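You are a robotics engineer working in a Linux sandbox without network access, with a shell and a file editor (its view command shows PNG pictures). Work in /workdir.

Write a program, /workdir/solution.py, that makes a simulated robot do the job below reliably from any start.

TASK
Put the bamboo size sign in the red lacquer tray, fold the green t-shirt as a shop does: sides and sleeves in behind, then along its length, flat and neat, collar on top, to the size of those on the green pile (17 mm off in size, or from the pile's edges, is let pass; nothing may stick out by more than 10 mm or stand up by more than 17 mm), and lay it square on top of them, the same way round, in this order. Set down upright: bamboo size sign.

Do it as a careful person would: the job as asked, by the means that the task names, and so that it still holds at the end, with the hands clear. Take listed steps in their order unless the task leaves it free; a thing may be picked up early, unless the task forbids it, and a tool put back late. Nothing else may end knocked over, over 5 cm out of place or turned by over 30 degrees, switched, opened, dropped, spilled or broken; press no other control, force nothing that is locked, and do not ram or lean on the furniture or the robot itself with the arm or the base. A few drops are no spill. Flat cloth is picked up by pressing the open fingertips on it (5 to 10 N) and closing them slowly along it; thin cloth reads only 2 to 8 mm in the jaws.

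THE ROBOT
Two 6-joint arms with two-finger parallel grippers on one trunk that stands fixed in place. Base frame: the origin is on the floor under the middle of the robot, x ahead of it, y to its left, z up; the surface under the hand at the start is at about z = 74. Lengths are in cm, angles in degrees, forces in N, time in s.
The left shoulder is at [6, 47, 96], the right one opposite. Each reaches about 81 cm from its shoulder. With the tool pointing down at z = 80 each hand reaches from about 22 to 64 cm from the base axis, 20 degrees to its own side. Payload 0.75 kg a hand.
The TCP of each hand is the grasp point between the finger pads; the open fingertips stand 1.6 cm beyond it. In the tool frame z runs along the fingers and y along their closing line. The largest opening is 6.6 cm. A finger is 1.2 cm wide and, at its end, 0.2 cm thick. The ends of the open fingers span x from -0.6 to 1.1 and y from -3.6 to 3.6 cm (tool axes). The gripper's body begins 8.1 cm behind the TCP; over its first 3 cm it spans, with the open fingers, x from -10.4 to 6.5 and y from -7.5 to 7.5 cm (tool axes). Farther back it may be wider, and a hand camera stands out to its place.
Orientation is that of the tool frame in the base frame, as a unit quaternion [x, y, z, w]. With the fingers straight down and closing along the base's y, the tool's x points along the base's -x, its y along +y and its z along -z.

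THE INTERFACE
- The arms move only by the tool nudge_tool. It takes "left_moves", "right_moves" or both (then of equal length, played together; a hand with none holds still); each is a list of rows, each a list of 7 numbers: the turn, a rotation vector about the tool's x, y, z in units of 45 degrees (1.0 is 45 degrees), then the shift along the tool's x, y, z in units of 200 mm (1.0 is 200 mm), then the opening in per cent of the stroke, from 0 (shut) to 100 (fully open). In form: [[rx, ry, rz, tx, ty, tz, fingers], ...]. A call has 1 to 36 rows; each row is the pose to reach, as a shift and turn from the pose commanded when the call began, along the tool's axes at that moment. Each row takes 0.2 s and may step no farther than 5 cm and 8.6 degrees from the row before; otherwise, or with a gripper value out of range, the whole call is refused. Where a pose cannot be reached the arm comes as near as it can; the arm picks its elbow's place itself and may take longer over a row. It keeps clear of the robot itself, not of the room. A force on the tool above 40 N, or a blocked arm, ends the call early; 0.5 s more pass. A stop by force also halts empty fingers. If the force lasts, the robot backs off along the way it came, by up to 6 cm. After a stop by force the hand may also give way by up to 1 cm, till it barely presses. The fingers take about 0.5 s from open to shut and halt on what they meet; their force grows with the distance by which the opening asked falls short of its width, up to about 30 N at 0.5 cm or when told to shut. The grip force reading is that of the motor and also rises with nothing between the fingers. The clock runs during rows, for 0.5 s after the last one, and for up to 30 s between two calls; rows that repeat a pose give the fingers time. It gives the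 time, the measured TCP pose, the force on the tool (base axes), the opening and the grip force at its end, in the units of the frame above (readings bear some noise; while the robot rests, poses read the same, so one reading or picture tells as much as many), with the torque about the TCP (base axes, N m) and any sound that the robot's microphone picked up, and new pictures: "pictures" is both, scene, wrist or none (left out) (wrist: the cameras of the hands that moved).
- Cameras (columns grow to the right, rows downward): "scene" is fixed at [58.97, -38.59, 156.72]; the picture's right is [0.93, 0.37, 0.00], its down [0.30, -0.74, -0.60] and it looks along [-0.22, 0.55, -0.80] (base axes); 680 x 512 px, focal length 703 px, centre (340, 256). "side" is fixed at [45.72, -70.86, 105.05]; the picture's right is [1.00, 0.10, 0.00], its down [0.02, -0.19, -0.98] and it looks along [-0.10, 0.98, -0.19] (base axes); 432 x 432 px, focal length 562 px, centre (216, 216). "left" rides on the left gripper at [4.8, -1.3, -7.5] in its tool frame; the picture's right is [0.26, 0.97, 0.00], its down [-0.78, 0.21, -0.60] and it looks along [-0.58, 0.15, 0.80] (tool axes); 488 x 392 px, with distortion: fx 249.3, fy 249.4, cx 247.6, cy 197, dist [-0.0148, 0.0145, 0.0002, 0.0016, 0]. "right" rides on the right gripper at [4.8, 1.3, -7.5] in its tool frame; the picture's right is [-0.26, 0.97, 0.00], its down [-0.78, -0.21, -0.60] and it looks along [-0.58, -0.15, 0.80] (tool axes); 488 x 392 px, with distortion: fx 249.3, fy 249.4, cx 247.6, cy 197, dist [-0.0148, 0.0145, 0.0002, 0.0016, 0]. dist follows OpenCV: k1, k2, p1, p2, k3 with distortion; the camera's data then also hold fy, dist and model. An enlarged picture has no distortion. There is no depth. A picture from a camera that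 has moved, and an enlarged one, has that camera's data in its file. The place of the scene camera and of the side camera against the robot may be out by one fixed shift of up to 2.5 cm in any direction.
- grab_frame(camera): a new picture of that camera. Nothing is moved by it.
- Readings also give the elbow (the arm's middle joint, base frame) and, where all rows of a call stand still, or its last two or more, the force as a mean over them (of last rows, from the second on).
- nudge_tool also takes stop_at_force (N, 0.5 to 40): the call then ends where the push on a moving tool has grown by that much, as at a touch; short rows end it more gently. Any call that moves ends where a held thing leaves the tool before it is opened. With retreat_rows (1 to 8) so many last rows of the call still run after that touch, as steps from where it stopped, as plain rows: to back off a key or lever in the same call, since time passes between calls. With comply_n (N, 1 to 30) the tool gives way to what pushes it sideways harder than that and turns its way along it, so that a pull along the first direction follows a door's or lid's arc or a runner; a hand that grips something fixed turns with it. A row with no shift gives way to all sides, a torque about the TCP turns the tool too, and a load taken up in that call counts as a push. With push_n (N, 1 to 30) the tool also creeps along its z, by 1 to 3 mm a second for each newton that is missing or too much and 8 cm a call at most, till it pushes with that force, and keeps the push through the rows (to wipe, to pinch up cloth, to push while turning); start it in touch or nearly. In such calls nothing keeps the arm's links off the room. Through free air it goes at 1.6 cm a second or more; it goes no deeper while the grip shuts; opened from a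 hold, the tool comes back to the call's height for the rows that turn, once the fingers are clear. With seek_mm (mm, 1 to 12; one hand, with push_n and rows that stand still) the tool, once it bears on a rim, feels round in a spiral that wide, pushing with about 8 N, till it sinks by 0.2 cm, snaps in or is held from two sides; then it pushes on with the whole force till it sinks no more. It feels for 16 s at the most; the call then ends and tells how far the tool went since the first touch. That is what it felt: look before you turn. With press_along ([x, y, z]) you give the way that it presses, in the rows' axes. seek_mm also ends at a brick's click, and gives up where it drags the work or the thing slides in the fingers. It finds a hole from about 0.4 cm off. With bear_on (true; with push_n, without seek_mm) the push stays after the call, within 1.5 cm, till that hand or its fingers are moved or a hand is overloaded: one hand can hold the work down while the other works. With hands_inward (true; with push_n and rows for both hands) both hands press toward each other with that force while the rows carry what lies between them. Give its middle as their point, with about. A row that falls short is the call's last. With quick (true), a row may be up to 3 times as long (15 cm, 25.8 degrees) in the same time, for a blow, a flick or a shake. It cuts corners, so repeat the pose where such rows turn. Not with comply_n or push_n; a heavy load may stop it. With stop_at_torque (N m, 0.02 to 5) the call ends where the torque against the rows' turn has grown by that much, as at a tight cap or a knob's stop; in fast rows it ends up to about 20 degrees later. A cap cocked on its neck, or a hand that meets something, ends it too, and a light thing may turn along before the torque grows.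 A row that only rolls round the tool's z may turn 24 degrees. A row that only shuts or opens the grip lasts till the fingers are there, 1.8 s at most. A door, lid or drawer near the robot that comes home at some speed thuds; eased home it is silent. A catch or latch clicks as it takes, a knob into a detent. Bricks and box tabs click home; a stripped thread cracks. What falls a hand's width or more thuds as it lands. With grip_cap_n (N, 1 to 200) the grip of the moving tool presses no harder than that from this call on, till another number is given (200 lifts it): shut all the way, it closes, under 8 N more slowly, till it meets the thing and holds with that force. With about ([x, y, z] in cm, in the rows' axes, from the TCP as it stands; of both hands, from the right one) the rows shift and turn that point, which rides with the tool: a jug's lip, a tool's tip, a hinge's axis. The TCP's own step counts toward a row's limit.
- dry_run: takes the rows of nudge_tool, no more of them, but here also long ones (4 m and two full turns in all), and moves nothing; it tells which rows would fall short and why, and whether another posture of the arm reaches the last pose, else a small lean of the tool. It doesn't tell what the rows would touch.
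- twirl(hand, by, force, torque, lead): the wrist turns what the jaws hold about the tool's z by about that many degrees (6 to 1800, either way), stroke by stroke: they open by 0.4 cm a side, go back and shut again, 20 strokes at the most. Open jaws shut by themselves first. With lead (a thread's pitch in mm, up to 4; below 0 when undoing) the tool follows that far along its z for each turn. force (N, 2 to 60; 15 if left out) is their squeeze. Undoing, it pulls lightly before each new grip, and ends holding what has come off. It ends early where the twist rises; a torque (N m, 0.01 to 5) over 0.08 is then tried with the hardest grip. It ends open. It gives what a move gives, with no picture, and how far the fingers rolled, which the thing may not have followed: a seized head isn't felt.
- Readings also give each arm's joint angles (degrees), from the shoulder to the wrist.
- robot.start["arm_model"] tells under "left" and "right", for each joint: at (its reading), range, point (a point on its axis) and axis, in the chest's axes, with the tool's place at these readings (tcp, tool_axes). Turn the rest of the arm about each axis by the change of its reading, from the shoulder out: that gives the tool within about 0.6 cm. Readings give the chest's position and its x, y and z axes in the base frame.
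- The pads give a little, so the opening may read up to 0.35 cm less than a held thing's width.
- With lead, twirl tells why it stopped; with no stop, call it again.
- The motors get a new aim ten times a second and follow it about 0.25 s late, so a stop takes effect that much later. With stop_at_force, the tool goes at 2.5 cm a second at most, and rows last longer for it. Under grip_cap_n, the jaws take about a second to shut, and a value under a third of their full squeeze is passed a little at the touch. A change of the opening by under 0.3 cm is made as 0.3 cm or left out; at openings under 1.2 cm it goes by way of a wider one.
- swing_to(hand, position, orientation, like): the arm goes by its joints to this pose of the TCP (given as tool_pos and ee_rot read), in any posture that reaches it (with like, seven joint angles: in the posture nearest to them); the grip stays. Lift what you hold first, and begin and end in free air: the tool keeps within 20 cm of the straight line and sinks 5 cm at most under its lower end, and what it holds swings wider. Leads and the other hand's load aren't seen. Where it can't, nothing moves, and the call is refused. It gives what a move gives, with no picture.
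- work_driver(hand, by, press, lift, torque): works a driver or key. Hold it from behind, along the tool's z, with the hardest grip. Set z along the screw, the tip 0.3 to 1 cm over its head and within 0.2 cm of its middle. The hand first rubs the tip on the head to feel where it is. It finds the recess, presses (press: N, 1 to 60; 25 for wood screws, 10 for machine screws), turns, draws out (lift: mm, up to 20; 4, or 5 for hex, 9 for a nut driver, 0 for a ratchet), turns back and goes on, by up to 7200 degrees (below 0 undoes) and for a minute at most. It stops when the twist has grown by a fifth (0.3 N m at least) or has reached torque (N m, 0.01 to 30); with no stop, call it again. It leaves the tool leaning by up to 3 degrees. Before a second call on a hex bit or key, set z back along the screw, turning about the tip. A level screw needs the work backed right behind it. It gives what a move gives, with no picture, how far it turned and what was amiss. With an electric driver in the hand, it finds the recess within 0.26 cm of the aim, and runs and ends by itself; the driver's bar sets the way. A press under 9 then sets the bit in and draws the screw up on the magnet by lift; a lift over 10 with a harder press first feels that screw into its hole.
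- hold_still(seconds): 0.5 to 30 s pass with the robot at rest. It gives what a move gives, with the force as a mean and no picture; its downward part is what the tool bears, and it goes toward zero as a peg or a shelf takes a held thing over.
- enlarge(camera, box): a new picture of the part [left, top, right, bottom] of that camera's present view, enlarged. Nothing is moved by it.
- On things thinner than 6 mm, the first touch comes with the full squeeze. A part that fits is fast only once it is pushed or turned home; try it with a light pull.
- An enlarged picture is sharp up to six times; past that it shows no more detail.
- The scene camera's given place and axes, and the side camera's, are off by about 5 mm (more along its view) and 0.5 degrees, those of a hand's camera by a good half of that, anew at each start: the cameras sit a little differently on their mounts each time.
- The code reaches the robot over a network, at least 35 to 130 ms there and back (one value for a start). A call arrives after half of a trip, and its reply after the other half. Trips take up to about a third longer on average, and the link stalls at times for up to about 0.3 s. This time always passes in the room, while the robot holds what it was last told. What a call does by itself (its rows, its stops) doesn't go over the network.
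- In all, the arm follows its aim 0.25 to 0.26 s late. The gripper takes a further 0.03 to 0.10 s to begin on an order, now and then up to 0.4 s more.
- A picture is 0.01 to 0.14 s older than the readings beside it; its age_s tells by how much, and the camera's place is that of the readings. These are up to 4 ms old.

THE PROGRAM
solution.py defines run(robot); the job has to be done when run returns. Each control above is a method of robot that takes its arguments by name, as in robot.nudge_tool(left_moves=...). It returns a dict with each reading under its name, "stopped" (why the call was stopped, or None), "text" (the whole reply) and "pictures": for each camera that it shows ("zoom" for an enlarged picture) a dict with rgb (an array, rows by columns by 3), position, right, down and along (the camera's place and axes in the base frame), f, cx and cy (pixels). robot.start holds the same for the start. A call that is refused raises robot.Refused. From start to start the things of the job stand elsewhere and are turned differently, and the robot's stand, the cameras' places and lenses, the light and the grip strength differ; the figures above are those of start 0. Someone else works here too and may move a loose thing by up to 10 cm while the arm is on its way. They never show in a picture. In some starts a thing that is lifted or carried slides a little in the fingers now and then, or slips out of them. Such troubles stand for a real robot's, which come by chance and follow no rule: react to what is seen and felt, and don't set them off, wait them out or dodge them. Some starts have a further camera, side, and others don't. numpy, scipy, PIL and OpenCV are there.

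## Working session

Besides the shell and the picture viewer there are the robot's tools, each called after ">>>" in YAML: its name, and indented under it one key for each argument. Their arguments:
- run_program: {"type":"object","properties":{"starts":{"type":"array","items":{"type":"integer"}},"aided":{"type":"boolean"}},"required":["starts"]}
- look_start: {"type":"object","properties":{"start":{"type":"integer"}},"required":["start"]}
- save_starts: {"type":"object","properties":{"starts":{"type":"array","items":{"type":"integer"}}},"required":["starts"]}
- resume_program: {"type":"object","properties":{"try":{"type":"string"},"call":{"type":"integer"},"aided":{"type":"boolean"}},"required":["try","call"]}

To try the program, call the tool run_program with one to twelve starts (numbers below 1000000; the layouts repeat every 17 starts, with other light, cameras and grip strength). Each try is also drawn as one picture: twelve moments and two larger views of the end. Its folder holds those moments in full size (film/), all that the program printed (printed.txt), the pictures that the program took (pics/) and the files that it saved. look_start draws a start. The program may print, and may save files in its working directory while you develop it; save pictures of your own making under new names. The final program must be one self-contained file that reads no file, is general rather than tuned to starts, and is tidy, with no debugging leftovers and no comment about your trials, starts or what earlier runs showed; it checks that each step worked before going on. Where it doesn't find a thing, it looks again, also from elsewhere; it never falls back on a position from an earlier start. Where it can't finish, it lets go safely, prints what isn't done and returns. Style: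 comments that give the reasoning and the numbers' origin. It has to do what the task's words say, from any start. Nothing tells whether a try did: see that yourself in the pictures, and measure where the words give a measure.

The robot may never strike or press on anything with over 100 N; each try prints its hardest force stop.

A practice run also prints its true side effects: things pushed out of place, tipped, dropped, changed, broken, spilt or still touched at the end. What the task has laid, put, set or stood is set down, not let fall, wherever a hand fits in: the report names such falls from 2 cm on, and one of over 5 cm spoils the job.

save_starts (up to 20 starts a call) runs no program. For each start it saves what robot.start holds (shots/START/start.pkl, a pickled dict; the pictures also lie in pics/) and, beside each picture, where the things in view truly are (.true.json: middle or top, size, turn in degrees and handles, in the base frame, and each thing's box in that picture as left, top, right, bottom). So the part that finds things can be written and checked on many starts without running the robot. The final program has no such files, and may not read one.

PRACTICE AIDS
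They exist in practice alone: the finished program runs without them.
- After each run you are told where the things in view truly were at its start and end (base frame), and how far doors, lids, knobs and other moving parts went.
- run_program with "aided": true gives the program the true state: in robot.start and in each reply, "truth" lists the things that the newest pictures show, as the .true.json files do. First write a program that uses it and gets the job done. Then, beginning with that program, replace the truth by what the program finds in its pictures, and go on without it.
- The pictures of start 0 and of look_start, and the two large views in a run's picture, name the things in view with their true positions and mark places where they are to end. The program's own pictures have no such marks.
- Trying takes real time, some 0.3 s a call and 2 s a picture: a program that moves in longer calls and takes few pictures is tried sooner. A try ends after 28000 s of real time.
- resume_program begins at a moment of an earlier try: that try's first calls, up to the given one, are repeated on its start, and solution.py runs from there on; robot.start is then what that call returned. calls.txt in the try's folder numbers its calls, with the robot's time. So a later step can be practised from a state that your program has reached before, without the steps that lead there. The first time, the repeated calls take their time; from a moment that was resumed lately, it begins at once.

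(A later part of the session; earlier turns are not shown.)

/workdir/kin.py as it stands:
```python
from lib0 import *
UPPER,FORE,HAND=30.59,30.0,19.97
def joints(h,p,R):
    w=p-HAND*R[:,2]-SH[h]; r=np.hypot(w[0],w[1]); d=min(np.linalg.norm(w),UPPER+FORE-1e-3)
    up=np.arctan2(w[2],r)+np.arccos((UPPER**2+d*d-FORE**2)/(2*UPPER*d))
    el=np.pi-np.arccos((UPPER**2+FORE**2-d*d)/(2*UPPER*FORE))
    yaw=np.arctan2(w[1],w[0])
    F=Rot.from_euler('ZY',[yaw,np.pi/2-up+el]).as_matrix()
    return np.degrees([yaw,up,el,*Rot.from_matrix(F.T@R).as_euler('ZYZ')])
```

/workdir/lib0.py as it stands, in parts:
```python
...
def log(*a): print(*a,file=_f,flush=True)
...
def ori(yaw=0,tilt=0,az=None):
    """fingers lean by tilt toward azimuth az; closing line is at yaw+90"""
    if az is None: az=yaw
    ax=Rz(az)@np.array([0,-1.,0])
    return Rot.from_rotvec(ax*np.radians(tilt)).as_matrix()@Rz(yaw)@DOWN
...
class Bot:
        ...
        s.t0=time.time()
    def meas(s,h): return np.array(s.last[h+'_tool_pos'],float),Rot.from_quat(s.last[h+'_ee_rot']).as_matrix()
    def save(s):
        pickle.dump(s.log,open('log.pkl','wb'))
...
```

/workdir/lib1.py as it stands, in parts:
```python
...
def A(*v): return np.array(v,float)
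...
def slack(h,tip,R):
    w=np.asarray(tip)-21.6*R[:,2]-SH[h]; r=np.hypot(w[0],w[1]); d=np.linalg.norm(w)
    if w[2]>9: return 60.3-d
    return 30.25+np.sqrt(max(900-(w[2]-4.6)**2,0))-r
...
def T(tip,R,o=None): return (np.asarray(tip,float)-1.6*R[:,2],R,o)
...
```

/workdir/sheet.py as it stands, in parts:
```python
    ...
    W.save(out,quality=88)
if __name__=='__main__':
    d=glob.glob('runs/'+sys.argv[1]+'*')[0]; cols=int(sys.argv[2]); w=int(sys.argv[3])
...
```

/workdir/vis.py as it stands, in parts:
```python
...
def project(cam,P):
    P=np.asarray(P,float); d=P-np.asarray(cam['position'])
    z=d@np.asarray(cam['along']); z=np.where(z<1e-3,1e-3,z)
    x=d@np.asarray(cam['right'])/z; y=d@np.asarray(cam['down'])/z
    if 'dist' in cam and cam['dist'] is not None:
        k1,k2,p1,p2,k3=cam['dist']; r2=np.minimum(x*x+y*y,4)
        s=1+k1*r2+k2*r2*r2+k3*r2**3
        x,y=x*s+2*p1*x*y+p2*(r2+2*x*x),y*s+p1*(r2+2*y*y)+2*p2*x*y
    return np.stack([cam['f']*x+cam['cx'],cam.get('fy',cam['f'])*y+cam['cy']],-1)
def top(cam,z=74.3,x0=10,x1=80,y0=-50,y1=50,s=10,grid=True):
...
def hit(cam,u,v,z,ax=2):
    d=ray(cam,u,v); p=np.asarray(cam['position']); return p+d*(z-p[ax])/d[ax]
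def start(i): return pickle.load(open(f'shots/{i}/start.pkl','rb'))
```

View /workdir/v/a.jpg

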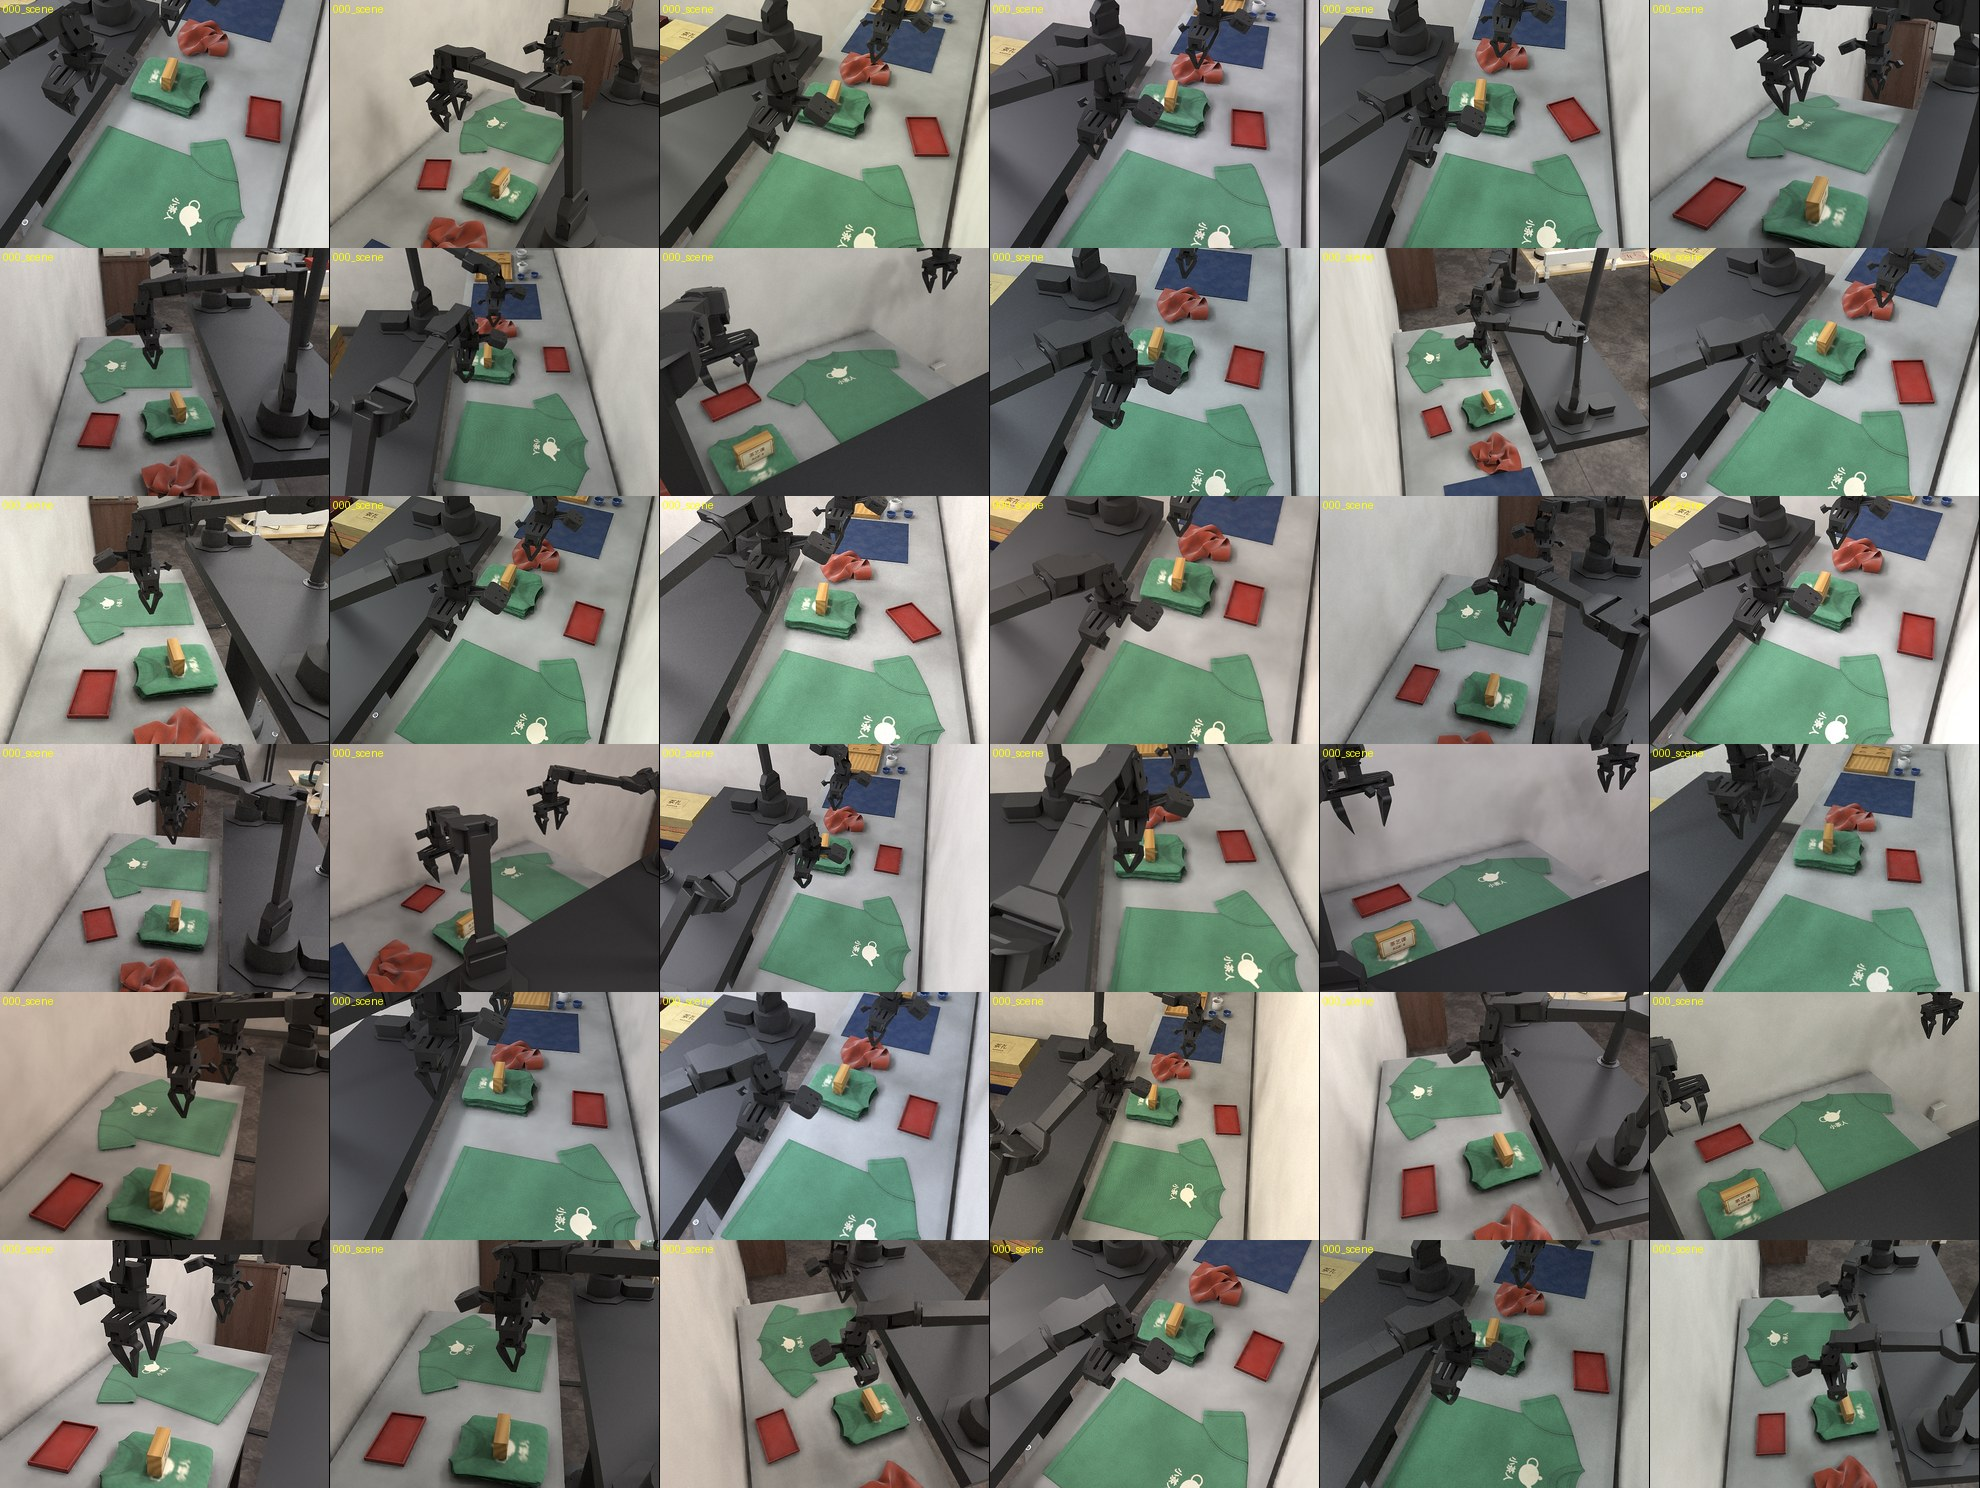

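```bash
cd /workdir && cat > t2.py <<'E'
from vis import *
def greenness(rgb):
    b=cv2.GaussianBlur(rgb.astype(np.float32),(0,0),.8)
    return (b[...,1]-(b[...,0]+b[...,2])/2)/(b[...,1]+10)
out=[]
for i in (42,7):
    s=start(i); cam=s['pictures']['scene']; tr=json.load(open(f'shots/{i}/pics/000_scene.true.json'))['things']
    t=[t for t in tr if t['name']=='green t-shirt'][0]; c=np.array(t['own_corners'])
    O=(c[0]+c[1])/2; a=np.array(t['neck'])-O; a[2]=0; a/=np.linalg.norm(a); l=np.cross([0,0,1],a)
    loc=np.stack([(c-O)@a,(c-O)@l],1); print(loc)
    g=cv2.resize(greenness(cam['rgb']),None,fx=4,fy=4,interpolation=cv2.INTER_CUBIC)
    cs=max(cv2.findContours((g>.12).astype(np.uint8),cv2.RETR_EXTERNAL,cv2.CHAIN_APPROX_NONE)[0],key=cv2.contourArea)[:,0]/4+.125
    P=np.array([hit(cam,u,v,74.3) for u,v in cs]); Q=np.stack([(P-O)@a,(P-O)@l],1)
    k=[np.argmax(Q@d) for d in ([-1,1],[-1,-1],[.3,-1],[.3,1])]
    H=cv2.getPerspectiveTransform(np.float32(cs[k]-.5),np.float32(np.stack([(28-loc[:,1])*17,(48-loc[:,0])*17],1)))
    im=cv2.warpPerspective(cam['rgb'],H,(56*17,51*17))
    q=cv2.perspectiveTransform(np.float32(cs[None]-.5),H)[0]
    pp=cv2.approxPolyDP(q,3.5,True)[:,0]; print(np.stack([48-pp[:,1]/17,28-pp[:,0]/17],1).round(1).tolist())
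    for x in range(0,50,5): cv2.line(im,(0,(48-x)*17),(2000,(48-x)*17),(255,255,0),1)
    for y in range(-25,30,5): cv2.line(im,((28-y)*17,0),((28-y)*17,2000),(255,255,0),1)
    out.append(im)
Image.fromarray(np.hstack(out)).save('v/a.jpg',quality=90)
E
python3 t2.py | sed -E 's/([0-9]\.[0-9]{2})[0-9]+/\1/g'
```

```text
[[ 2.42e-02  1.66e+01]
 [-2.42e-02 -1.66e+01]
 [ 3.46e+01 -2.52e+01]
 [ 3.46e+01  2.52e+01]]
[[35.40, -24.79], [41.29, -16.10], [43.59, -11.80], [46.09, -5.90], [47.70, -4.30], [46.79, -3.20], [46.20, -1.79], [45.90, 1.10], [46.5, 4.30], [47.5, 5.90], [45.70, 8.0], [42.5, 14.80], [41.0, 17.20], [35.79, 24.5], [34.70, 25.20], [33.40, 24.89], [24.60, 20.5], [24.20, 19.89], [25.60, 16.70], [0.0, 16.70], [-0.20, -12.0], [-0.0, -16.70], [24.89, -16.20], [25.39, -16.5], [23.89, -19.5], [24.29, -20.29], [34.29, -25.20]]
[[ -0.04  16.63]
 [  0.04 -16.63]
 [ 34.66 -25.24]
 [ 34.64  25.24]]
[[35.20, 24.89], [34.59, 25.20], [33.59, 24.89], [28.70, 21.60], [24.20, 19.29], [23.89, 18.20], [24.79, 14.30], [24.5, 13.5], [-0.0, 16.60], [-0.20, -15.5], [0.10, -16.70], [20.70, -22.60], [21.20, -22.89], [20.79, -23.70], [34.70, -25.20], [39.20, -18.20], [41.09, -16.39], [40.5, -13.60], [40.70, -10.10], [42.0, -6.0], [43.5, -4.0], [42.40, -1.5], [39.90, 11.69], [36.29, 22.79]]
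```

View /workdir/v/a.jpg

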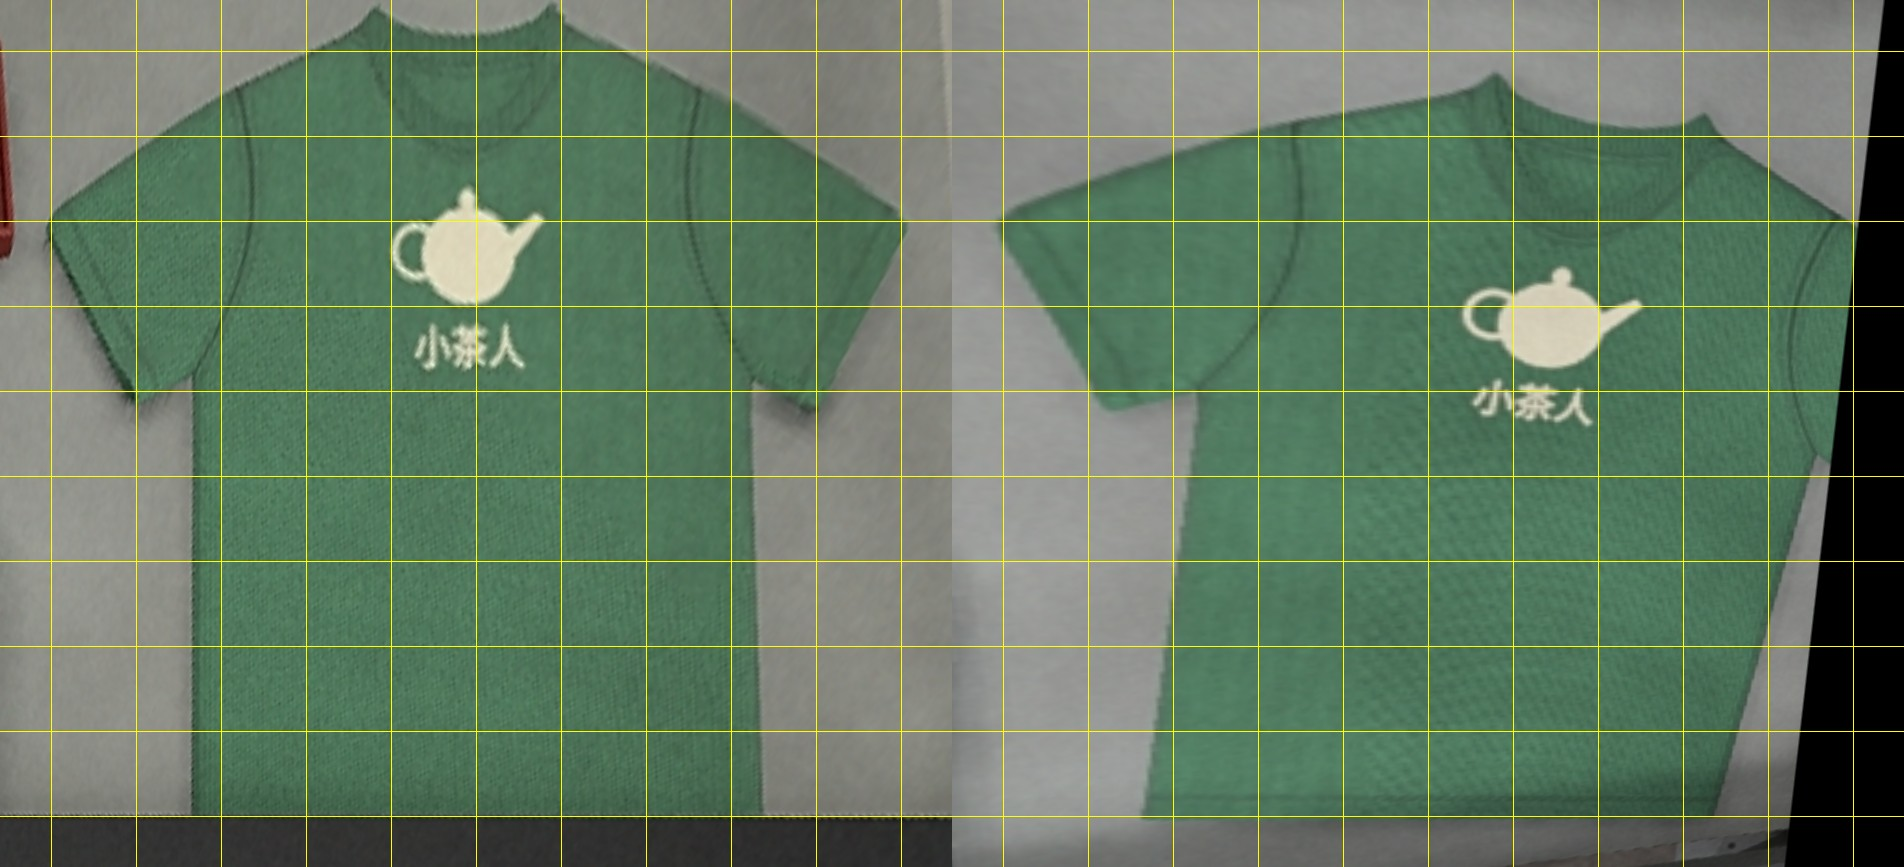

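```bash
cd /workdir && cat >> vis.py <<'E'
def greenness(rgb):
    b=cv2.GaussianBlur(rgb.astype(np.float32),(0,0),.8)
    return (b[...,1]-(b[...,0]+b[...,2])/2)/(b[...,1]+10)
def pics(run):
    import glob
    L=pickle.load(open(glob.glob(f'runs/{run}*')[0]+'/log.pkl' if not __import__('os').path.isdir(f'runs/{run}') else f'runs/{run}/log.pkl','rb')); out=[]; last={}
    for k,(tag,rep,cmd) in enumerate(L):
        last={**last,**rep}
        for c,cam in (rep.get('pictures') or {}).items(): out.append((k,c,cam,rep.get('truth'),last))
    return out
E
python3 - <<'E' | sed -E 's/([0-9]\.[0-9]{2})[0-9]+/\1/g'
s=open('t2.py').read()
s=s.replace("for i in (42,7):","for i in (44,39):").replace("s=start(i); cam=s['pictures']['scene']; tr=json.load(open(f'shots/{i}/pics/000_scene.true.json'))['things']","k,_,cam,tr,_=[p for p in pics(f'006_start{i}') if p[1]=='scene'][1]")
exec(s)
E
```

```text
[[ 2.99e-03  1.66e+01]
 [-2.99e-03 -1.66e+01]
 [ 3.45e+01 -2.51e+01]
 [ 3.45e+01  2.52e+01]]
[[35.29, -24.60], [35.90, -24.10], [40.29, -16.29], [44.5, -5.59], [45.59, -4.69], [44.59, -2.40], [44.20, 0.10], [44.70, 4.09], [45.59, 5.59], [44.20, 7.5], [40.79, 15.69], [35.70, 24.39], [34.90, 25.10], [34.20, 25.20], [26.10, 20.5], [25.89, 19.70], [27.10, 16.89], [27.0, 16.5], [0.0, 16.60], [-0.0, -16.60], [1.0, -16.79], [26.60, -16.0], [27.10, -16.20], [27.29, -16.89], [26.20, -19.60], [26.70, -21.0], [27.29, -21.39], [28.0, -21.29], [34.20, -25.10]]
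[[ 1.46e-02  1.66e+01]
 [-1.46e-02 -1.66e+01]
 [ 3.46e+01 -2.52e+01]
 [ 3.46e+01  2.52e+01]]
[[35.40, -24.70], [41.0, -15.0], [44.40, -6.30], [45.40, -5.0], [44.40, -2.70], [44.09, 0.10], [44.29, 2.79], [45.40, 5.30], [44.29, 7.0], [40.20, 16.70], [35.20, 24.89], [34.40, 25.20], [26.29, 20.60], [25.79, 19.60], [27.0, 17.0], [26.70, 16.39], [0.0, 16.70], [-0.30, 15.0], [-0.30, -8.69], [-0.0, -16.70], [26.79, -16.20], [27.10, -16.79], [26.0, -19.89], [26.20, -21.0], [28.39, -21.79], [34.20, -25.29]]
```

View /workdir/v/a.jpg

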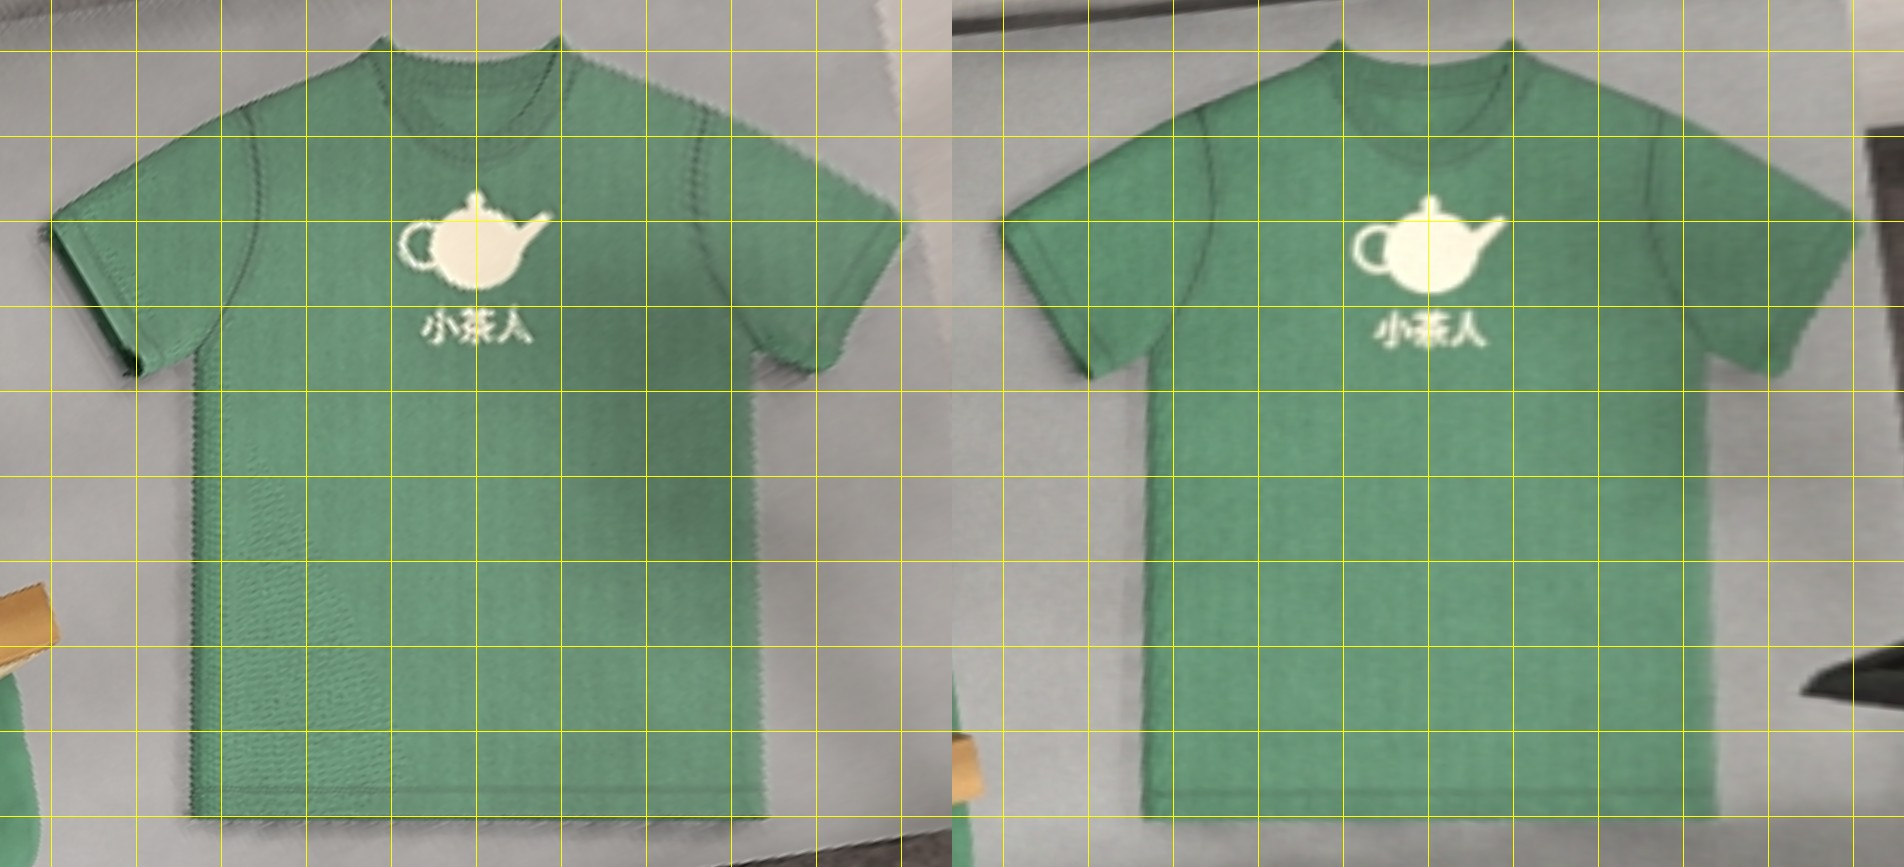

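```bash
cd /workdir && cat > t3.py <<'E'
from vis import *
import glob,os
from scipy.optimize import least_squares
from scipy.spatial import cKDTree
from scipy.spatial.transform import Rotation as Rot
HALF=[(0,0),(0,16.7),(27.2,16.25),(25.8,20.1),(34.9,25.4),(41.4,13.9),(44.3,6.4),(45.4,5.1),(44.3,2.7),(44.0,0)]
OUT=np.array(HALF+[(a,-l) for a,l in HALF[-2::-1]])
def dense(P,d=.05): return np.vstack([np.linspace(p,q,int(np.linalg.norm(q-p)/d)+1,endpoint=False) for p,q in zip(P,P[1:])])
D=dense(OUT)
def edgepts(cam):
    rgb=cam['rgb']; b=cv2.GaussianBlur(rgb.astype(np.float32),(0,0),.8)
    g=greenness(rgb); m=g>.13
    grey=np.median(b[(~m)&(b[...,1]>90)],0); b=b*grey.mean()/grey
    e=b[...,1]-(b[...,0]+b[...,2])/2
    e=cv2.resize(e,None,fx=3,fy=3,interpolation=cv2.INTER_CUBIC); th=np.median((b[...,1]-(b[...,0]+b[...,2])/2)[m])*.45
    dark=cv2.dilate(cv2.morphologyEx(((b.max(2)<65)&(~m)).astype(np.uint8),cv2.MORPH_OPEN,np.ones((5,5))),np.ones((9,9)))
    dark[:3]=dark[-3:]=1; dark[:,:3]=dark[:,-3:]=1
    cs=[c for c in cv2.findContours((e>th).astype(np.uint8),cv2.RETR_EXTERNAL,cv2.CHAIN_APPROX_NONE)[0] if len(c)>100]
    if not cs: return np.zeros((0,2))
    p=(np.vstack(cs)[::6,0]+.5)/3
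    return p[dark[p[:,1].astype(int),p[:,0].astype(int)]==0]
def moved(cam,x):
    R=Rot.from_rotvec(np.radians(x[:3])).as_matrix(); c=dict(cam)
    for k in ('right','down','along'): c[k]=R@np.array(cam[k])
    c['position']=np.array(cam['position'])+x[3:6]; return c
def fit(cam,tr):
    t=[t for t in tr if t['name']=='green t-shirt'][0]; c=np.array(t['own_corners'])
    O=(c[0]+c[1])/2; a=np.array(t['neck'])-O; a[2]=0; a/=np.linalg.norm(a); l=np.cross([0,0,1],a)
    W=O+D[:,:1]*a+D[:,1:]*l; W[:,2]=74.25
    p=edgepts(cam); p=np.array([q for q in p if hit(cam,*q,74.3)[1]<19])
    if len(p)<150: return None
    def res(x,w): return np.r_[cKDTree(project(moved(cam,x),W)).query(p)[0],x[3:]*w]
    x=np.zeros(6)
    for sc,w in ((15,30),(4,10),(1,1)): x=least_squares(res,x,loss='cauchy',f_scale=sc,args=(w,),diff_step=None,x_scale=1,max_nfev=60).x
    return x,np.median(res(x,0)[:-3]),len(p)
if __name__=='__main__':
  for i in (0,5,29,39,44,56):
    for k,c,cam,tr,last in pics(f'006_start{i}'):
        if k>4 or c=='side' or (k==0 and c=='scene'): continue
        r=fit(cam,tr)
        if r is None: continue
        x=r[0]; s=f'{i} {k} {c:6} rot {x[:3].round(1)} pos {x[3:].round(2)} res {r[1]:.2f} n {r[2]}'
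        if c in('left','right'):
            R=Rot.from_quat(last[c+'_ee_rot']).as_matrix(); tip=np.array(last[c+'_tool_pos'])+1.6*R[:,2]
            dt=x[3:]+np.cross(np.radians(x[:3]),tip-cam['position'])
            s+=f' | tool-frame rot {(R.T@x[:3]).round(1)} tip err {dt.round(2)}'
        print(s)
E
python3 t3.py
```

```text
0 0 right  rot [ 0.4 -0.9  0.9] pos [-0.97 -0.29  0.41] res 0.35 n 284 | tool-frame rot [-0.4 -0.9 -0.9] tip err [-0.82 -0.15  0.47]
0 2 scene  rot [-3.5  1.5  0.2] pos [4.08 4.3  1.81] res 0.32 n 292
0 3 left   rot [0.3 0.4 1.4] pos [ 0.3  -0.42  1.1 ] res 0.40 n 292 | tool-frame rot [ 0.1  0.5 -1.3] tip err [ 0.3  -0.27  1.06]
0 4 right  rot [-1.2  0.6  2.1] pos [0.61 0.41 1.48] res 0.37 n 278 | tool-frame rot [ 0.3  1.3 -2.1] tip err [0.41 0.37 1.38]
5 0 right  rot [0.5 1.  2.1] pos [-0.51 -0.25  0.9 ] res 0.24 n 397 | tool-frame rot [-0.5  0.9 -2.1] tip err [-0.61 -0.    0.81]
5 2 scene  rot [-0.  -0.5  0. ] pos [-1.44  0.67  0.13] res 0.30 n 376
5 3 left   rot [ 1.4  0.1 -0.7] pos [-0.08 -0.43  0.8 ] res 0.35 n 298 | tool-frame rot [-0.9  1.1  0.7] tip err [-0.13 -0.26  0.73]
5 4 right  rot [-0.6  0.8  3.1] pos [0.51 0.38 1.99] res 0.37 n 306 | tool-frame rot [-0.2  1.  -3.1] tip err [0.23 0.49 1.91]
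29 0 right  rot [-2.5 -1.4  0.7] pos [-0.29  0.01  0.09] res 0.27 n 381 | tool-frame rot [ 2.5 -1.4 -0.7] tip err [-0.04 -0.33  0.27]
29 2 scene  rot [ 0.4 -0.3 -0.3] pos [-1.03 -0.58  0.79] res 0.45 n 434
29 3 left   rot [-0.8 -0.6  3.2] pos [-0.31 -0.9  -0.25] res 0.37 n 306 | tool-frame rot [ 0.1 -1.  -3.2] tip err [-0.07 -0.8  -0.17]
29 4 right  rot [-4.3  0.5  1.1] pos [0.8  0.66 1.69] res 0.47 n 314 | tool-frame rot [ 2.4  3.6 -1. ] tip err [0.67 0.06 1.44]
39 0 right  rot [0.4 0.4 2.7] pos [-0.89 -0.18  0.82] res 0.24 n 326 | tool-frame rot [-0.3  0.4 -2.7] tip err [-0.88  0.1   0.78]
39 2 scene  rot [ 1.2 -0.3  0.5] pos [ 0.04 -0.66  1.67] res 0.37 n 325
39 3 left   rot [ 1.4  0.3 -0.6] pos [-0.12 -0.27  0.9 ] res 0.38 n 293 | tool-frame rot [-0.7  1.2  0.6] tip err [-0.19 -0.09  0.81]
39 4 right  rot [-0.5  0.6  3. ] pos [0.22 0.34 1.88] res 0.43 n 310 | tool-frame rot [-0.2  0.8 -3. ] tip err [-0.03  0.48  1.82]
44 0 right  rot [-0.5 -2.7  2. ] pos [-0.65  0.68  0.1 ] res 0.43 n 292 | tool-frame rot [ 0.6 -2.8 -1.9] tip err [-0.18  0.76  0.34]
44 2 scene  rot [ 0.  -0.6 -0. ] pos [-0.17 -1.79 -0.76] res 0.45 n 436
44 3 left   rot [-1.3 -0.9 -2. ] pos [-1.23 -0.1  -0.56] res 0.27 n 271 | tool-frame rot [ 0.2 -1.5  2. ] tip err [-1.19 -0.45 -0.44]
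44 4 right  rot [-2.4 -1.1  3.1] pos [0.71 0.97 1.59] res 0.42 n 308 | tool-frame rot [ 2.4  1.2 -3.1] tip err [0.72 0.81 1.54]
56 0 right  rot [0.7 1.3 2.2] pos [-0.06 -0.39  0.24] res 0.53 n 273 | tool-frame rot [-0.7  1.2 -2.2] tip err [-0.21 -0.09  0.12]
56 2 scene  rot [-1.4  5.3  1.4] pos [ 8.11  2.95 -3.08] res 0.46 n 378
56 3 left   rot [ 1.2  0.8 -0.7] pos [ 0.04 -0.29  1.25] res 0.39 n 294 | tool-frame rot [-0.2  1.4  0.7] tip err [-0.12 -0.14  1.14]
56 4 right  rot [-0.8  1.   2.8] pos [0.48 0.77 1.29] res 0.47 n 310 | tool-frame rot [-0.3  1.3 -2.7] tip err [0.18 0.84 1.18]
```

```bash
cd /workdir && cat e3.py | head -30; cat > t4.py <<'E'
from vis import *
for i in (0,5,29,44):
  for hand in ('right',):
    for k,c,cam,tr,last in pics(f'006_start{i}'):
        if k<5 or c!=hand: continue
        b=cv2.GaussianBlur(cam['rgb'].astype(np.float32),(0,0),.8); m=((b[...,0]-b[...,1])/(b[...,0]+10)>.35)
        n,lab,st,cen=cv2.connectedComponentsWithStats(m.astype(np.uint8))
        t=[t for t in pics(f'006_start{i}')[0][3] if t['name']=='lacquer tray'][0]['centre']
        uv=project(cam,t); j=1+np.argmin(np.linalg.norm(cen[1:]-uv,axis=1)+1000*(st[1:,4]<200))
        print(i,k,c,(cen[j]+.5-uv).round(1),st[j,4],cam['position'],cam['age_s'])
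E
python3 t4.py
```

```text
def park(b):
    b.go('park',speed=24,turn=42,left=T([36,24,98],ori(-90,10),100),right=T([33,-40,98],ori(70,10),100))
def touch(b,G,o,force=5):
    b.go('over',speed=22,turn=40,**{h:[T(at(p,TABLE+6),R,o),T(at(p,TABLE+1.2),R,o),T(at(p,TABLE-.2),R,o)] for h,(p,R) in G.items()})
    b.go('touch',n=4,push_n=force,**{h:(None,) for h in G})
def turn(b,o):
    O,a,l,c=shirt(b); t0=ang(a)
    C=O+22.5*a
    P={'left':O+33*a+12*l,'right':O+7*a-11*l}
    yaw={'left':-40,'right':0}
    G={h:(P[h],lean(h,at(P[h],73),yaw[h],yaw[h])) for h in P}
    touch(b,G,o,4)
    z={h:tipof(b,h)[2]-.2 for h in P}
    th=np.linspace(t0,90,13)
    cy=np.interp(th,[t0,t0+12,45,90],[C[1],min(C[1],-11.5),min(C[1],-11.5),-7.5]); cx=np.interp(th,[t0,20,55],[C[0],C[0],C[0]-3.5])
    W={h:[] for h in P}
    for t,x,y in list(zip(th,cx,cy))[1:]:
        for h in P:
            p=A(x,y,z[h])+Rz(t-t0)@(P[h]-C); W[h].append(T(p,lean(h,p-UP,yaw[h]+t-t0)))
    b.go('turn',speed=12,turn=42,n=3,push_n=4,**W)
    b.go('up',speed=15,**{h:(b.cmd[h][0]+6*UP,) for h in P})
    park(b); return snap(b)
def under(b,S,H,out,drag):
    G={'left':(S,lean('left',at(S,73),-90,-90)),'right':(H,lean('right',at(H,73),90,90))}
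    pinch(b,G)
    yaw={'left':-90,'right':90}
    follow(b,'lift',{h:[G[h][0]+u*out+z*UP for u,z in [(-1,4),(-6,12),(-15,17.5)]] for h in G},yaw)
    snap(b)
    follow(b,'lay',{h:[G[h][0]+u*out+z*UP for u,z in [(-16.5,14),(-7,4.5),(-2,2),(drag,1)]] for h in G},yaw)
    release(b); park(b)
0 13 right [-6.5  1.3] 1024 [ 37.78 -38.68 106.2 ] 0.034
0 23 right [-6.7  1.2] 1074 [ 37.87 -38.47 105.74] 0.031
0 33 right [-6.4  1. ] 1049 [ 38.26 -38.02 106.28] 0.042
0 51 right [-6.1  1.2] 1044 [ 37.72 -37.67 108.74] 0.039
5 13 right [-11.9  -6. ] 858 [ 37.73 -38.69 106.2 ] 0.028
5 23 right [-11.8  -5.8] 857 [ 37.71 -38.49 105.97] 0.027
5 33 right [-11.9  -6.1] 868 [ 38.14 -38.21 105.99] 0.023
5 50 right [-11.9  -5.8] 873 [ 38.03 -38.02 106.2 ] 0.025
29 13 right [-0.9 14.3] 1067 [ 37.76 -38.77 106.18] 0.031
29 23 right [-1.1 14.1] 1086 [ 37.61 -38.47 106.1 ] 0.043
29 33 right [-0.9 14.3] 1101 [ 38.05 -38.24 106.07] 0.02
29 51 right [-1.  13.8] 1027 [ 37.84 -38.48 106.49] 0.022
44 13 right [-10.4   2.9] 1074 [ 37.74 -38.81 106.1 ] 0.037
44 24 right [-10.2   2.7] 1053 [ 37.35 -38.78 106.3 ] 0.025
44 35 right [-10.1   2.6] 1061 [ 38.22 -38.5  106.32] 0.047
44 52 right [-10.    2.9] 1051 [ 38.09 -38.71 106.47] 0.023
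```

```bash
cd /workdir && cat > t5.py <<'E'
from vis import *
from kin import *
exec(open('lib1.py').read())
P=pics('006_start44'); cams={c:cam for k,c,cam,_,_ in P if k==0}
MOUNT={'left':([4.8,-1.3,-7.5],[.26,.97,0],[-.78,.21,-.6],[-.58,.15,.8]),'right':([4.8,1.3,-7.5],[-.26,.97,0],[-.78,-.21,-.6],[-.58,-.15,.8])}
def view(h,tip,R):
    c=dict(cams[h]); p=T(tip,R)[0]; m=MOUNT[h]
    c['position']=p+R@m[0]; c['right'],c['down'],c['along']=[R@v for v in m[1:]]
    im=np.full((392,488,3),200,np.uint8); im[::20]=150; im[:,::20]=150
    d=cv2.morphologyEx((cams[h]['rgb'].max(2)<62).astype(np.uint8),cv2.MORPH_OPEN,np.ones((5,5)))
    n,lab=cv2.connectedComponents(d)
    for j in set(lab[-3])-{0}: cv2.fillConvexPoly(im,cv2.convexHull(np.argwhere(lab==j)[:,::-1].astype(np.int32)),(60,0,0))
    c['rgb']=im; t=top(c,s=6)
    cv2.rectangle(t,(30*6,10*6),(86*6,62*6),(0,160,0),2); q=c['position']; cv2.circle(t,(int((50-q[1])*6),int((80-q[0])*6)),5,(0,0,255),-1)
    print(h,tip,'cam',q.round(0),'slack',round(slack(h,tip,R),1),joints(h,p,R).round())
    return t
V=[view('right',A(30,-25,118),ori(45)),view('left',A(32,14,116),ori(-55)),view('right',A(40,-10,116),ori(180,20,0)),
   view('right',A(42,-12,116),ori(195,22,30)),view('left',A(40,0,112),ori(-180,25,-20)),view('right',A(40,-24,114),ori(90,0)),
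   view('left',A(28,30,112),ori(0,0)),view('left',A(40,30,108),ori(0,15,180)),view('left',A(38,24,116),ori(-80,0))]
Image.fromarray(np.vstack([np.hstack(V[i:i+3]) for i in (0,3,6)])).save('v/a.jpg')
E
python3 t5.py
```

```text
right [ 30. -25. 118.] cam [ 26. -27. 127.] slack 5.9 [ 43.  79.  52.  -0. 117.  -2.]
left [ 32.  14. 116.] cam [ 28.  17. 125.] slack 1.2 [-52.  57.  25.  -0. 122.   3.]
right [ 40. -10. 116.] cam [ 41. -11. 126.] slack -0.5 [  54.   42.    1.  -18.  118. -136.]
right [ 42. -12. 116.] cam [ 44. -14. 126.] slack 2.0 [  47.   59.   32.   -6.   96. -150.]
left [ 40.   0. 112.] cam [ 41.   3. 122.] slack -1.6 [-60.  35.   1.  16. 104. 127.]
right [ 40. -24. 114.] cam [ 39. -29. 123.] slack 3.3 [ 34.  64.  40.  -0. 114. -56.]
left [ 28.  30. 112.] cam [ 23.  29. 121.] slack 13.5 [-38.  93.  79.   0. 104. -38.]
left [ 40.  30. 108.] cam [ 38.  29. 118.] slack 6.1 [-23.  64.  53.  -6. 114. -25.]
left [ 38.  24. 116.] cam [ 36.  29. 125.] slack 3.0 [-36.  65.  38.   0. 117.  44.]
```

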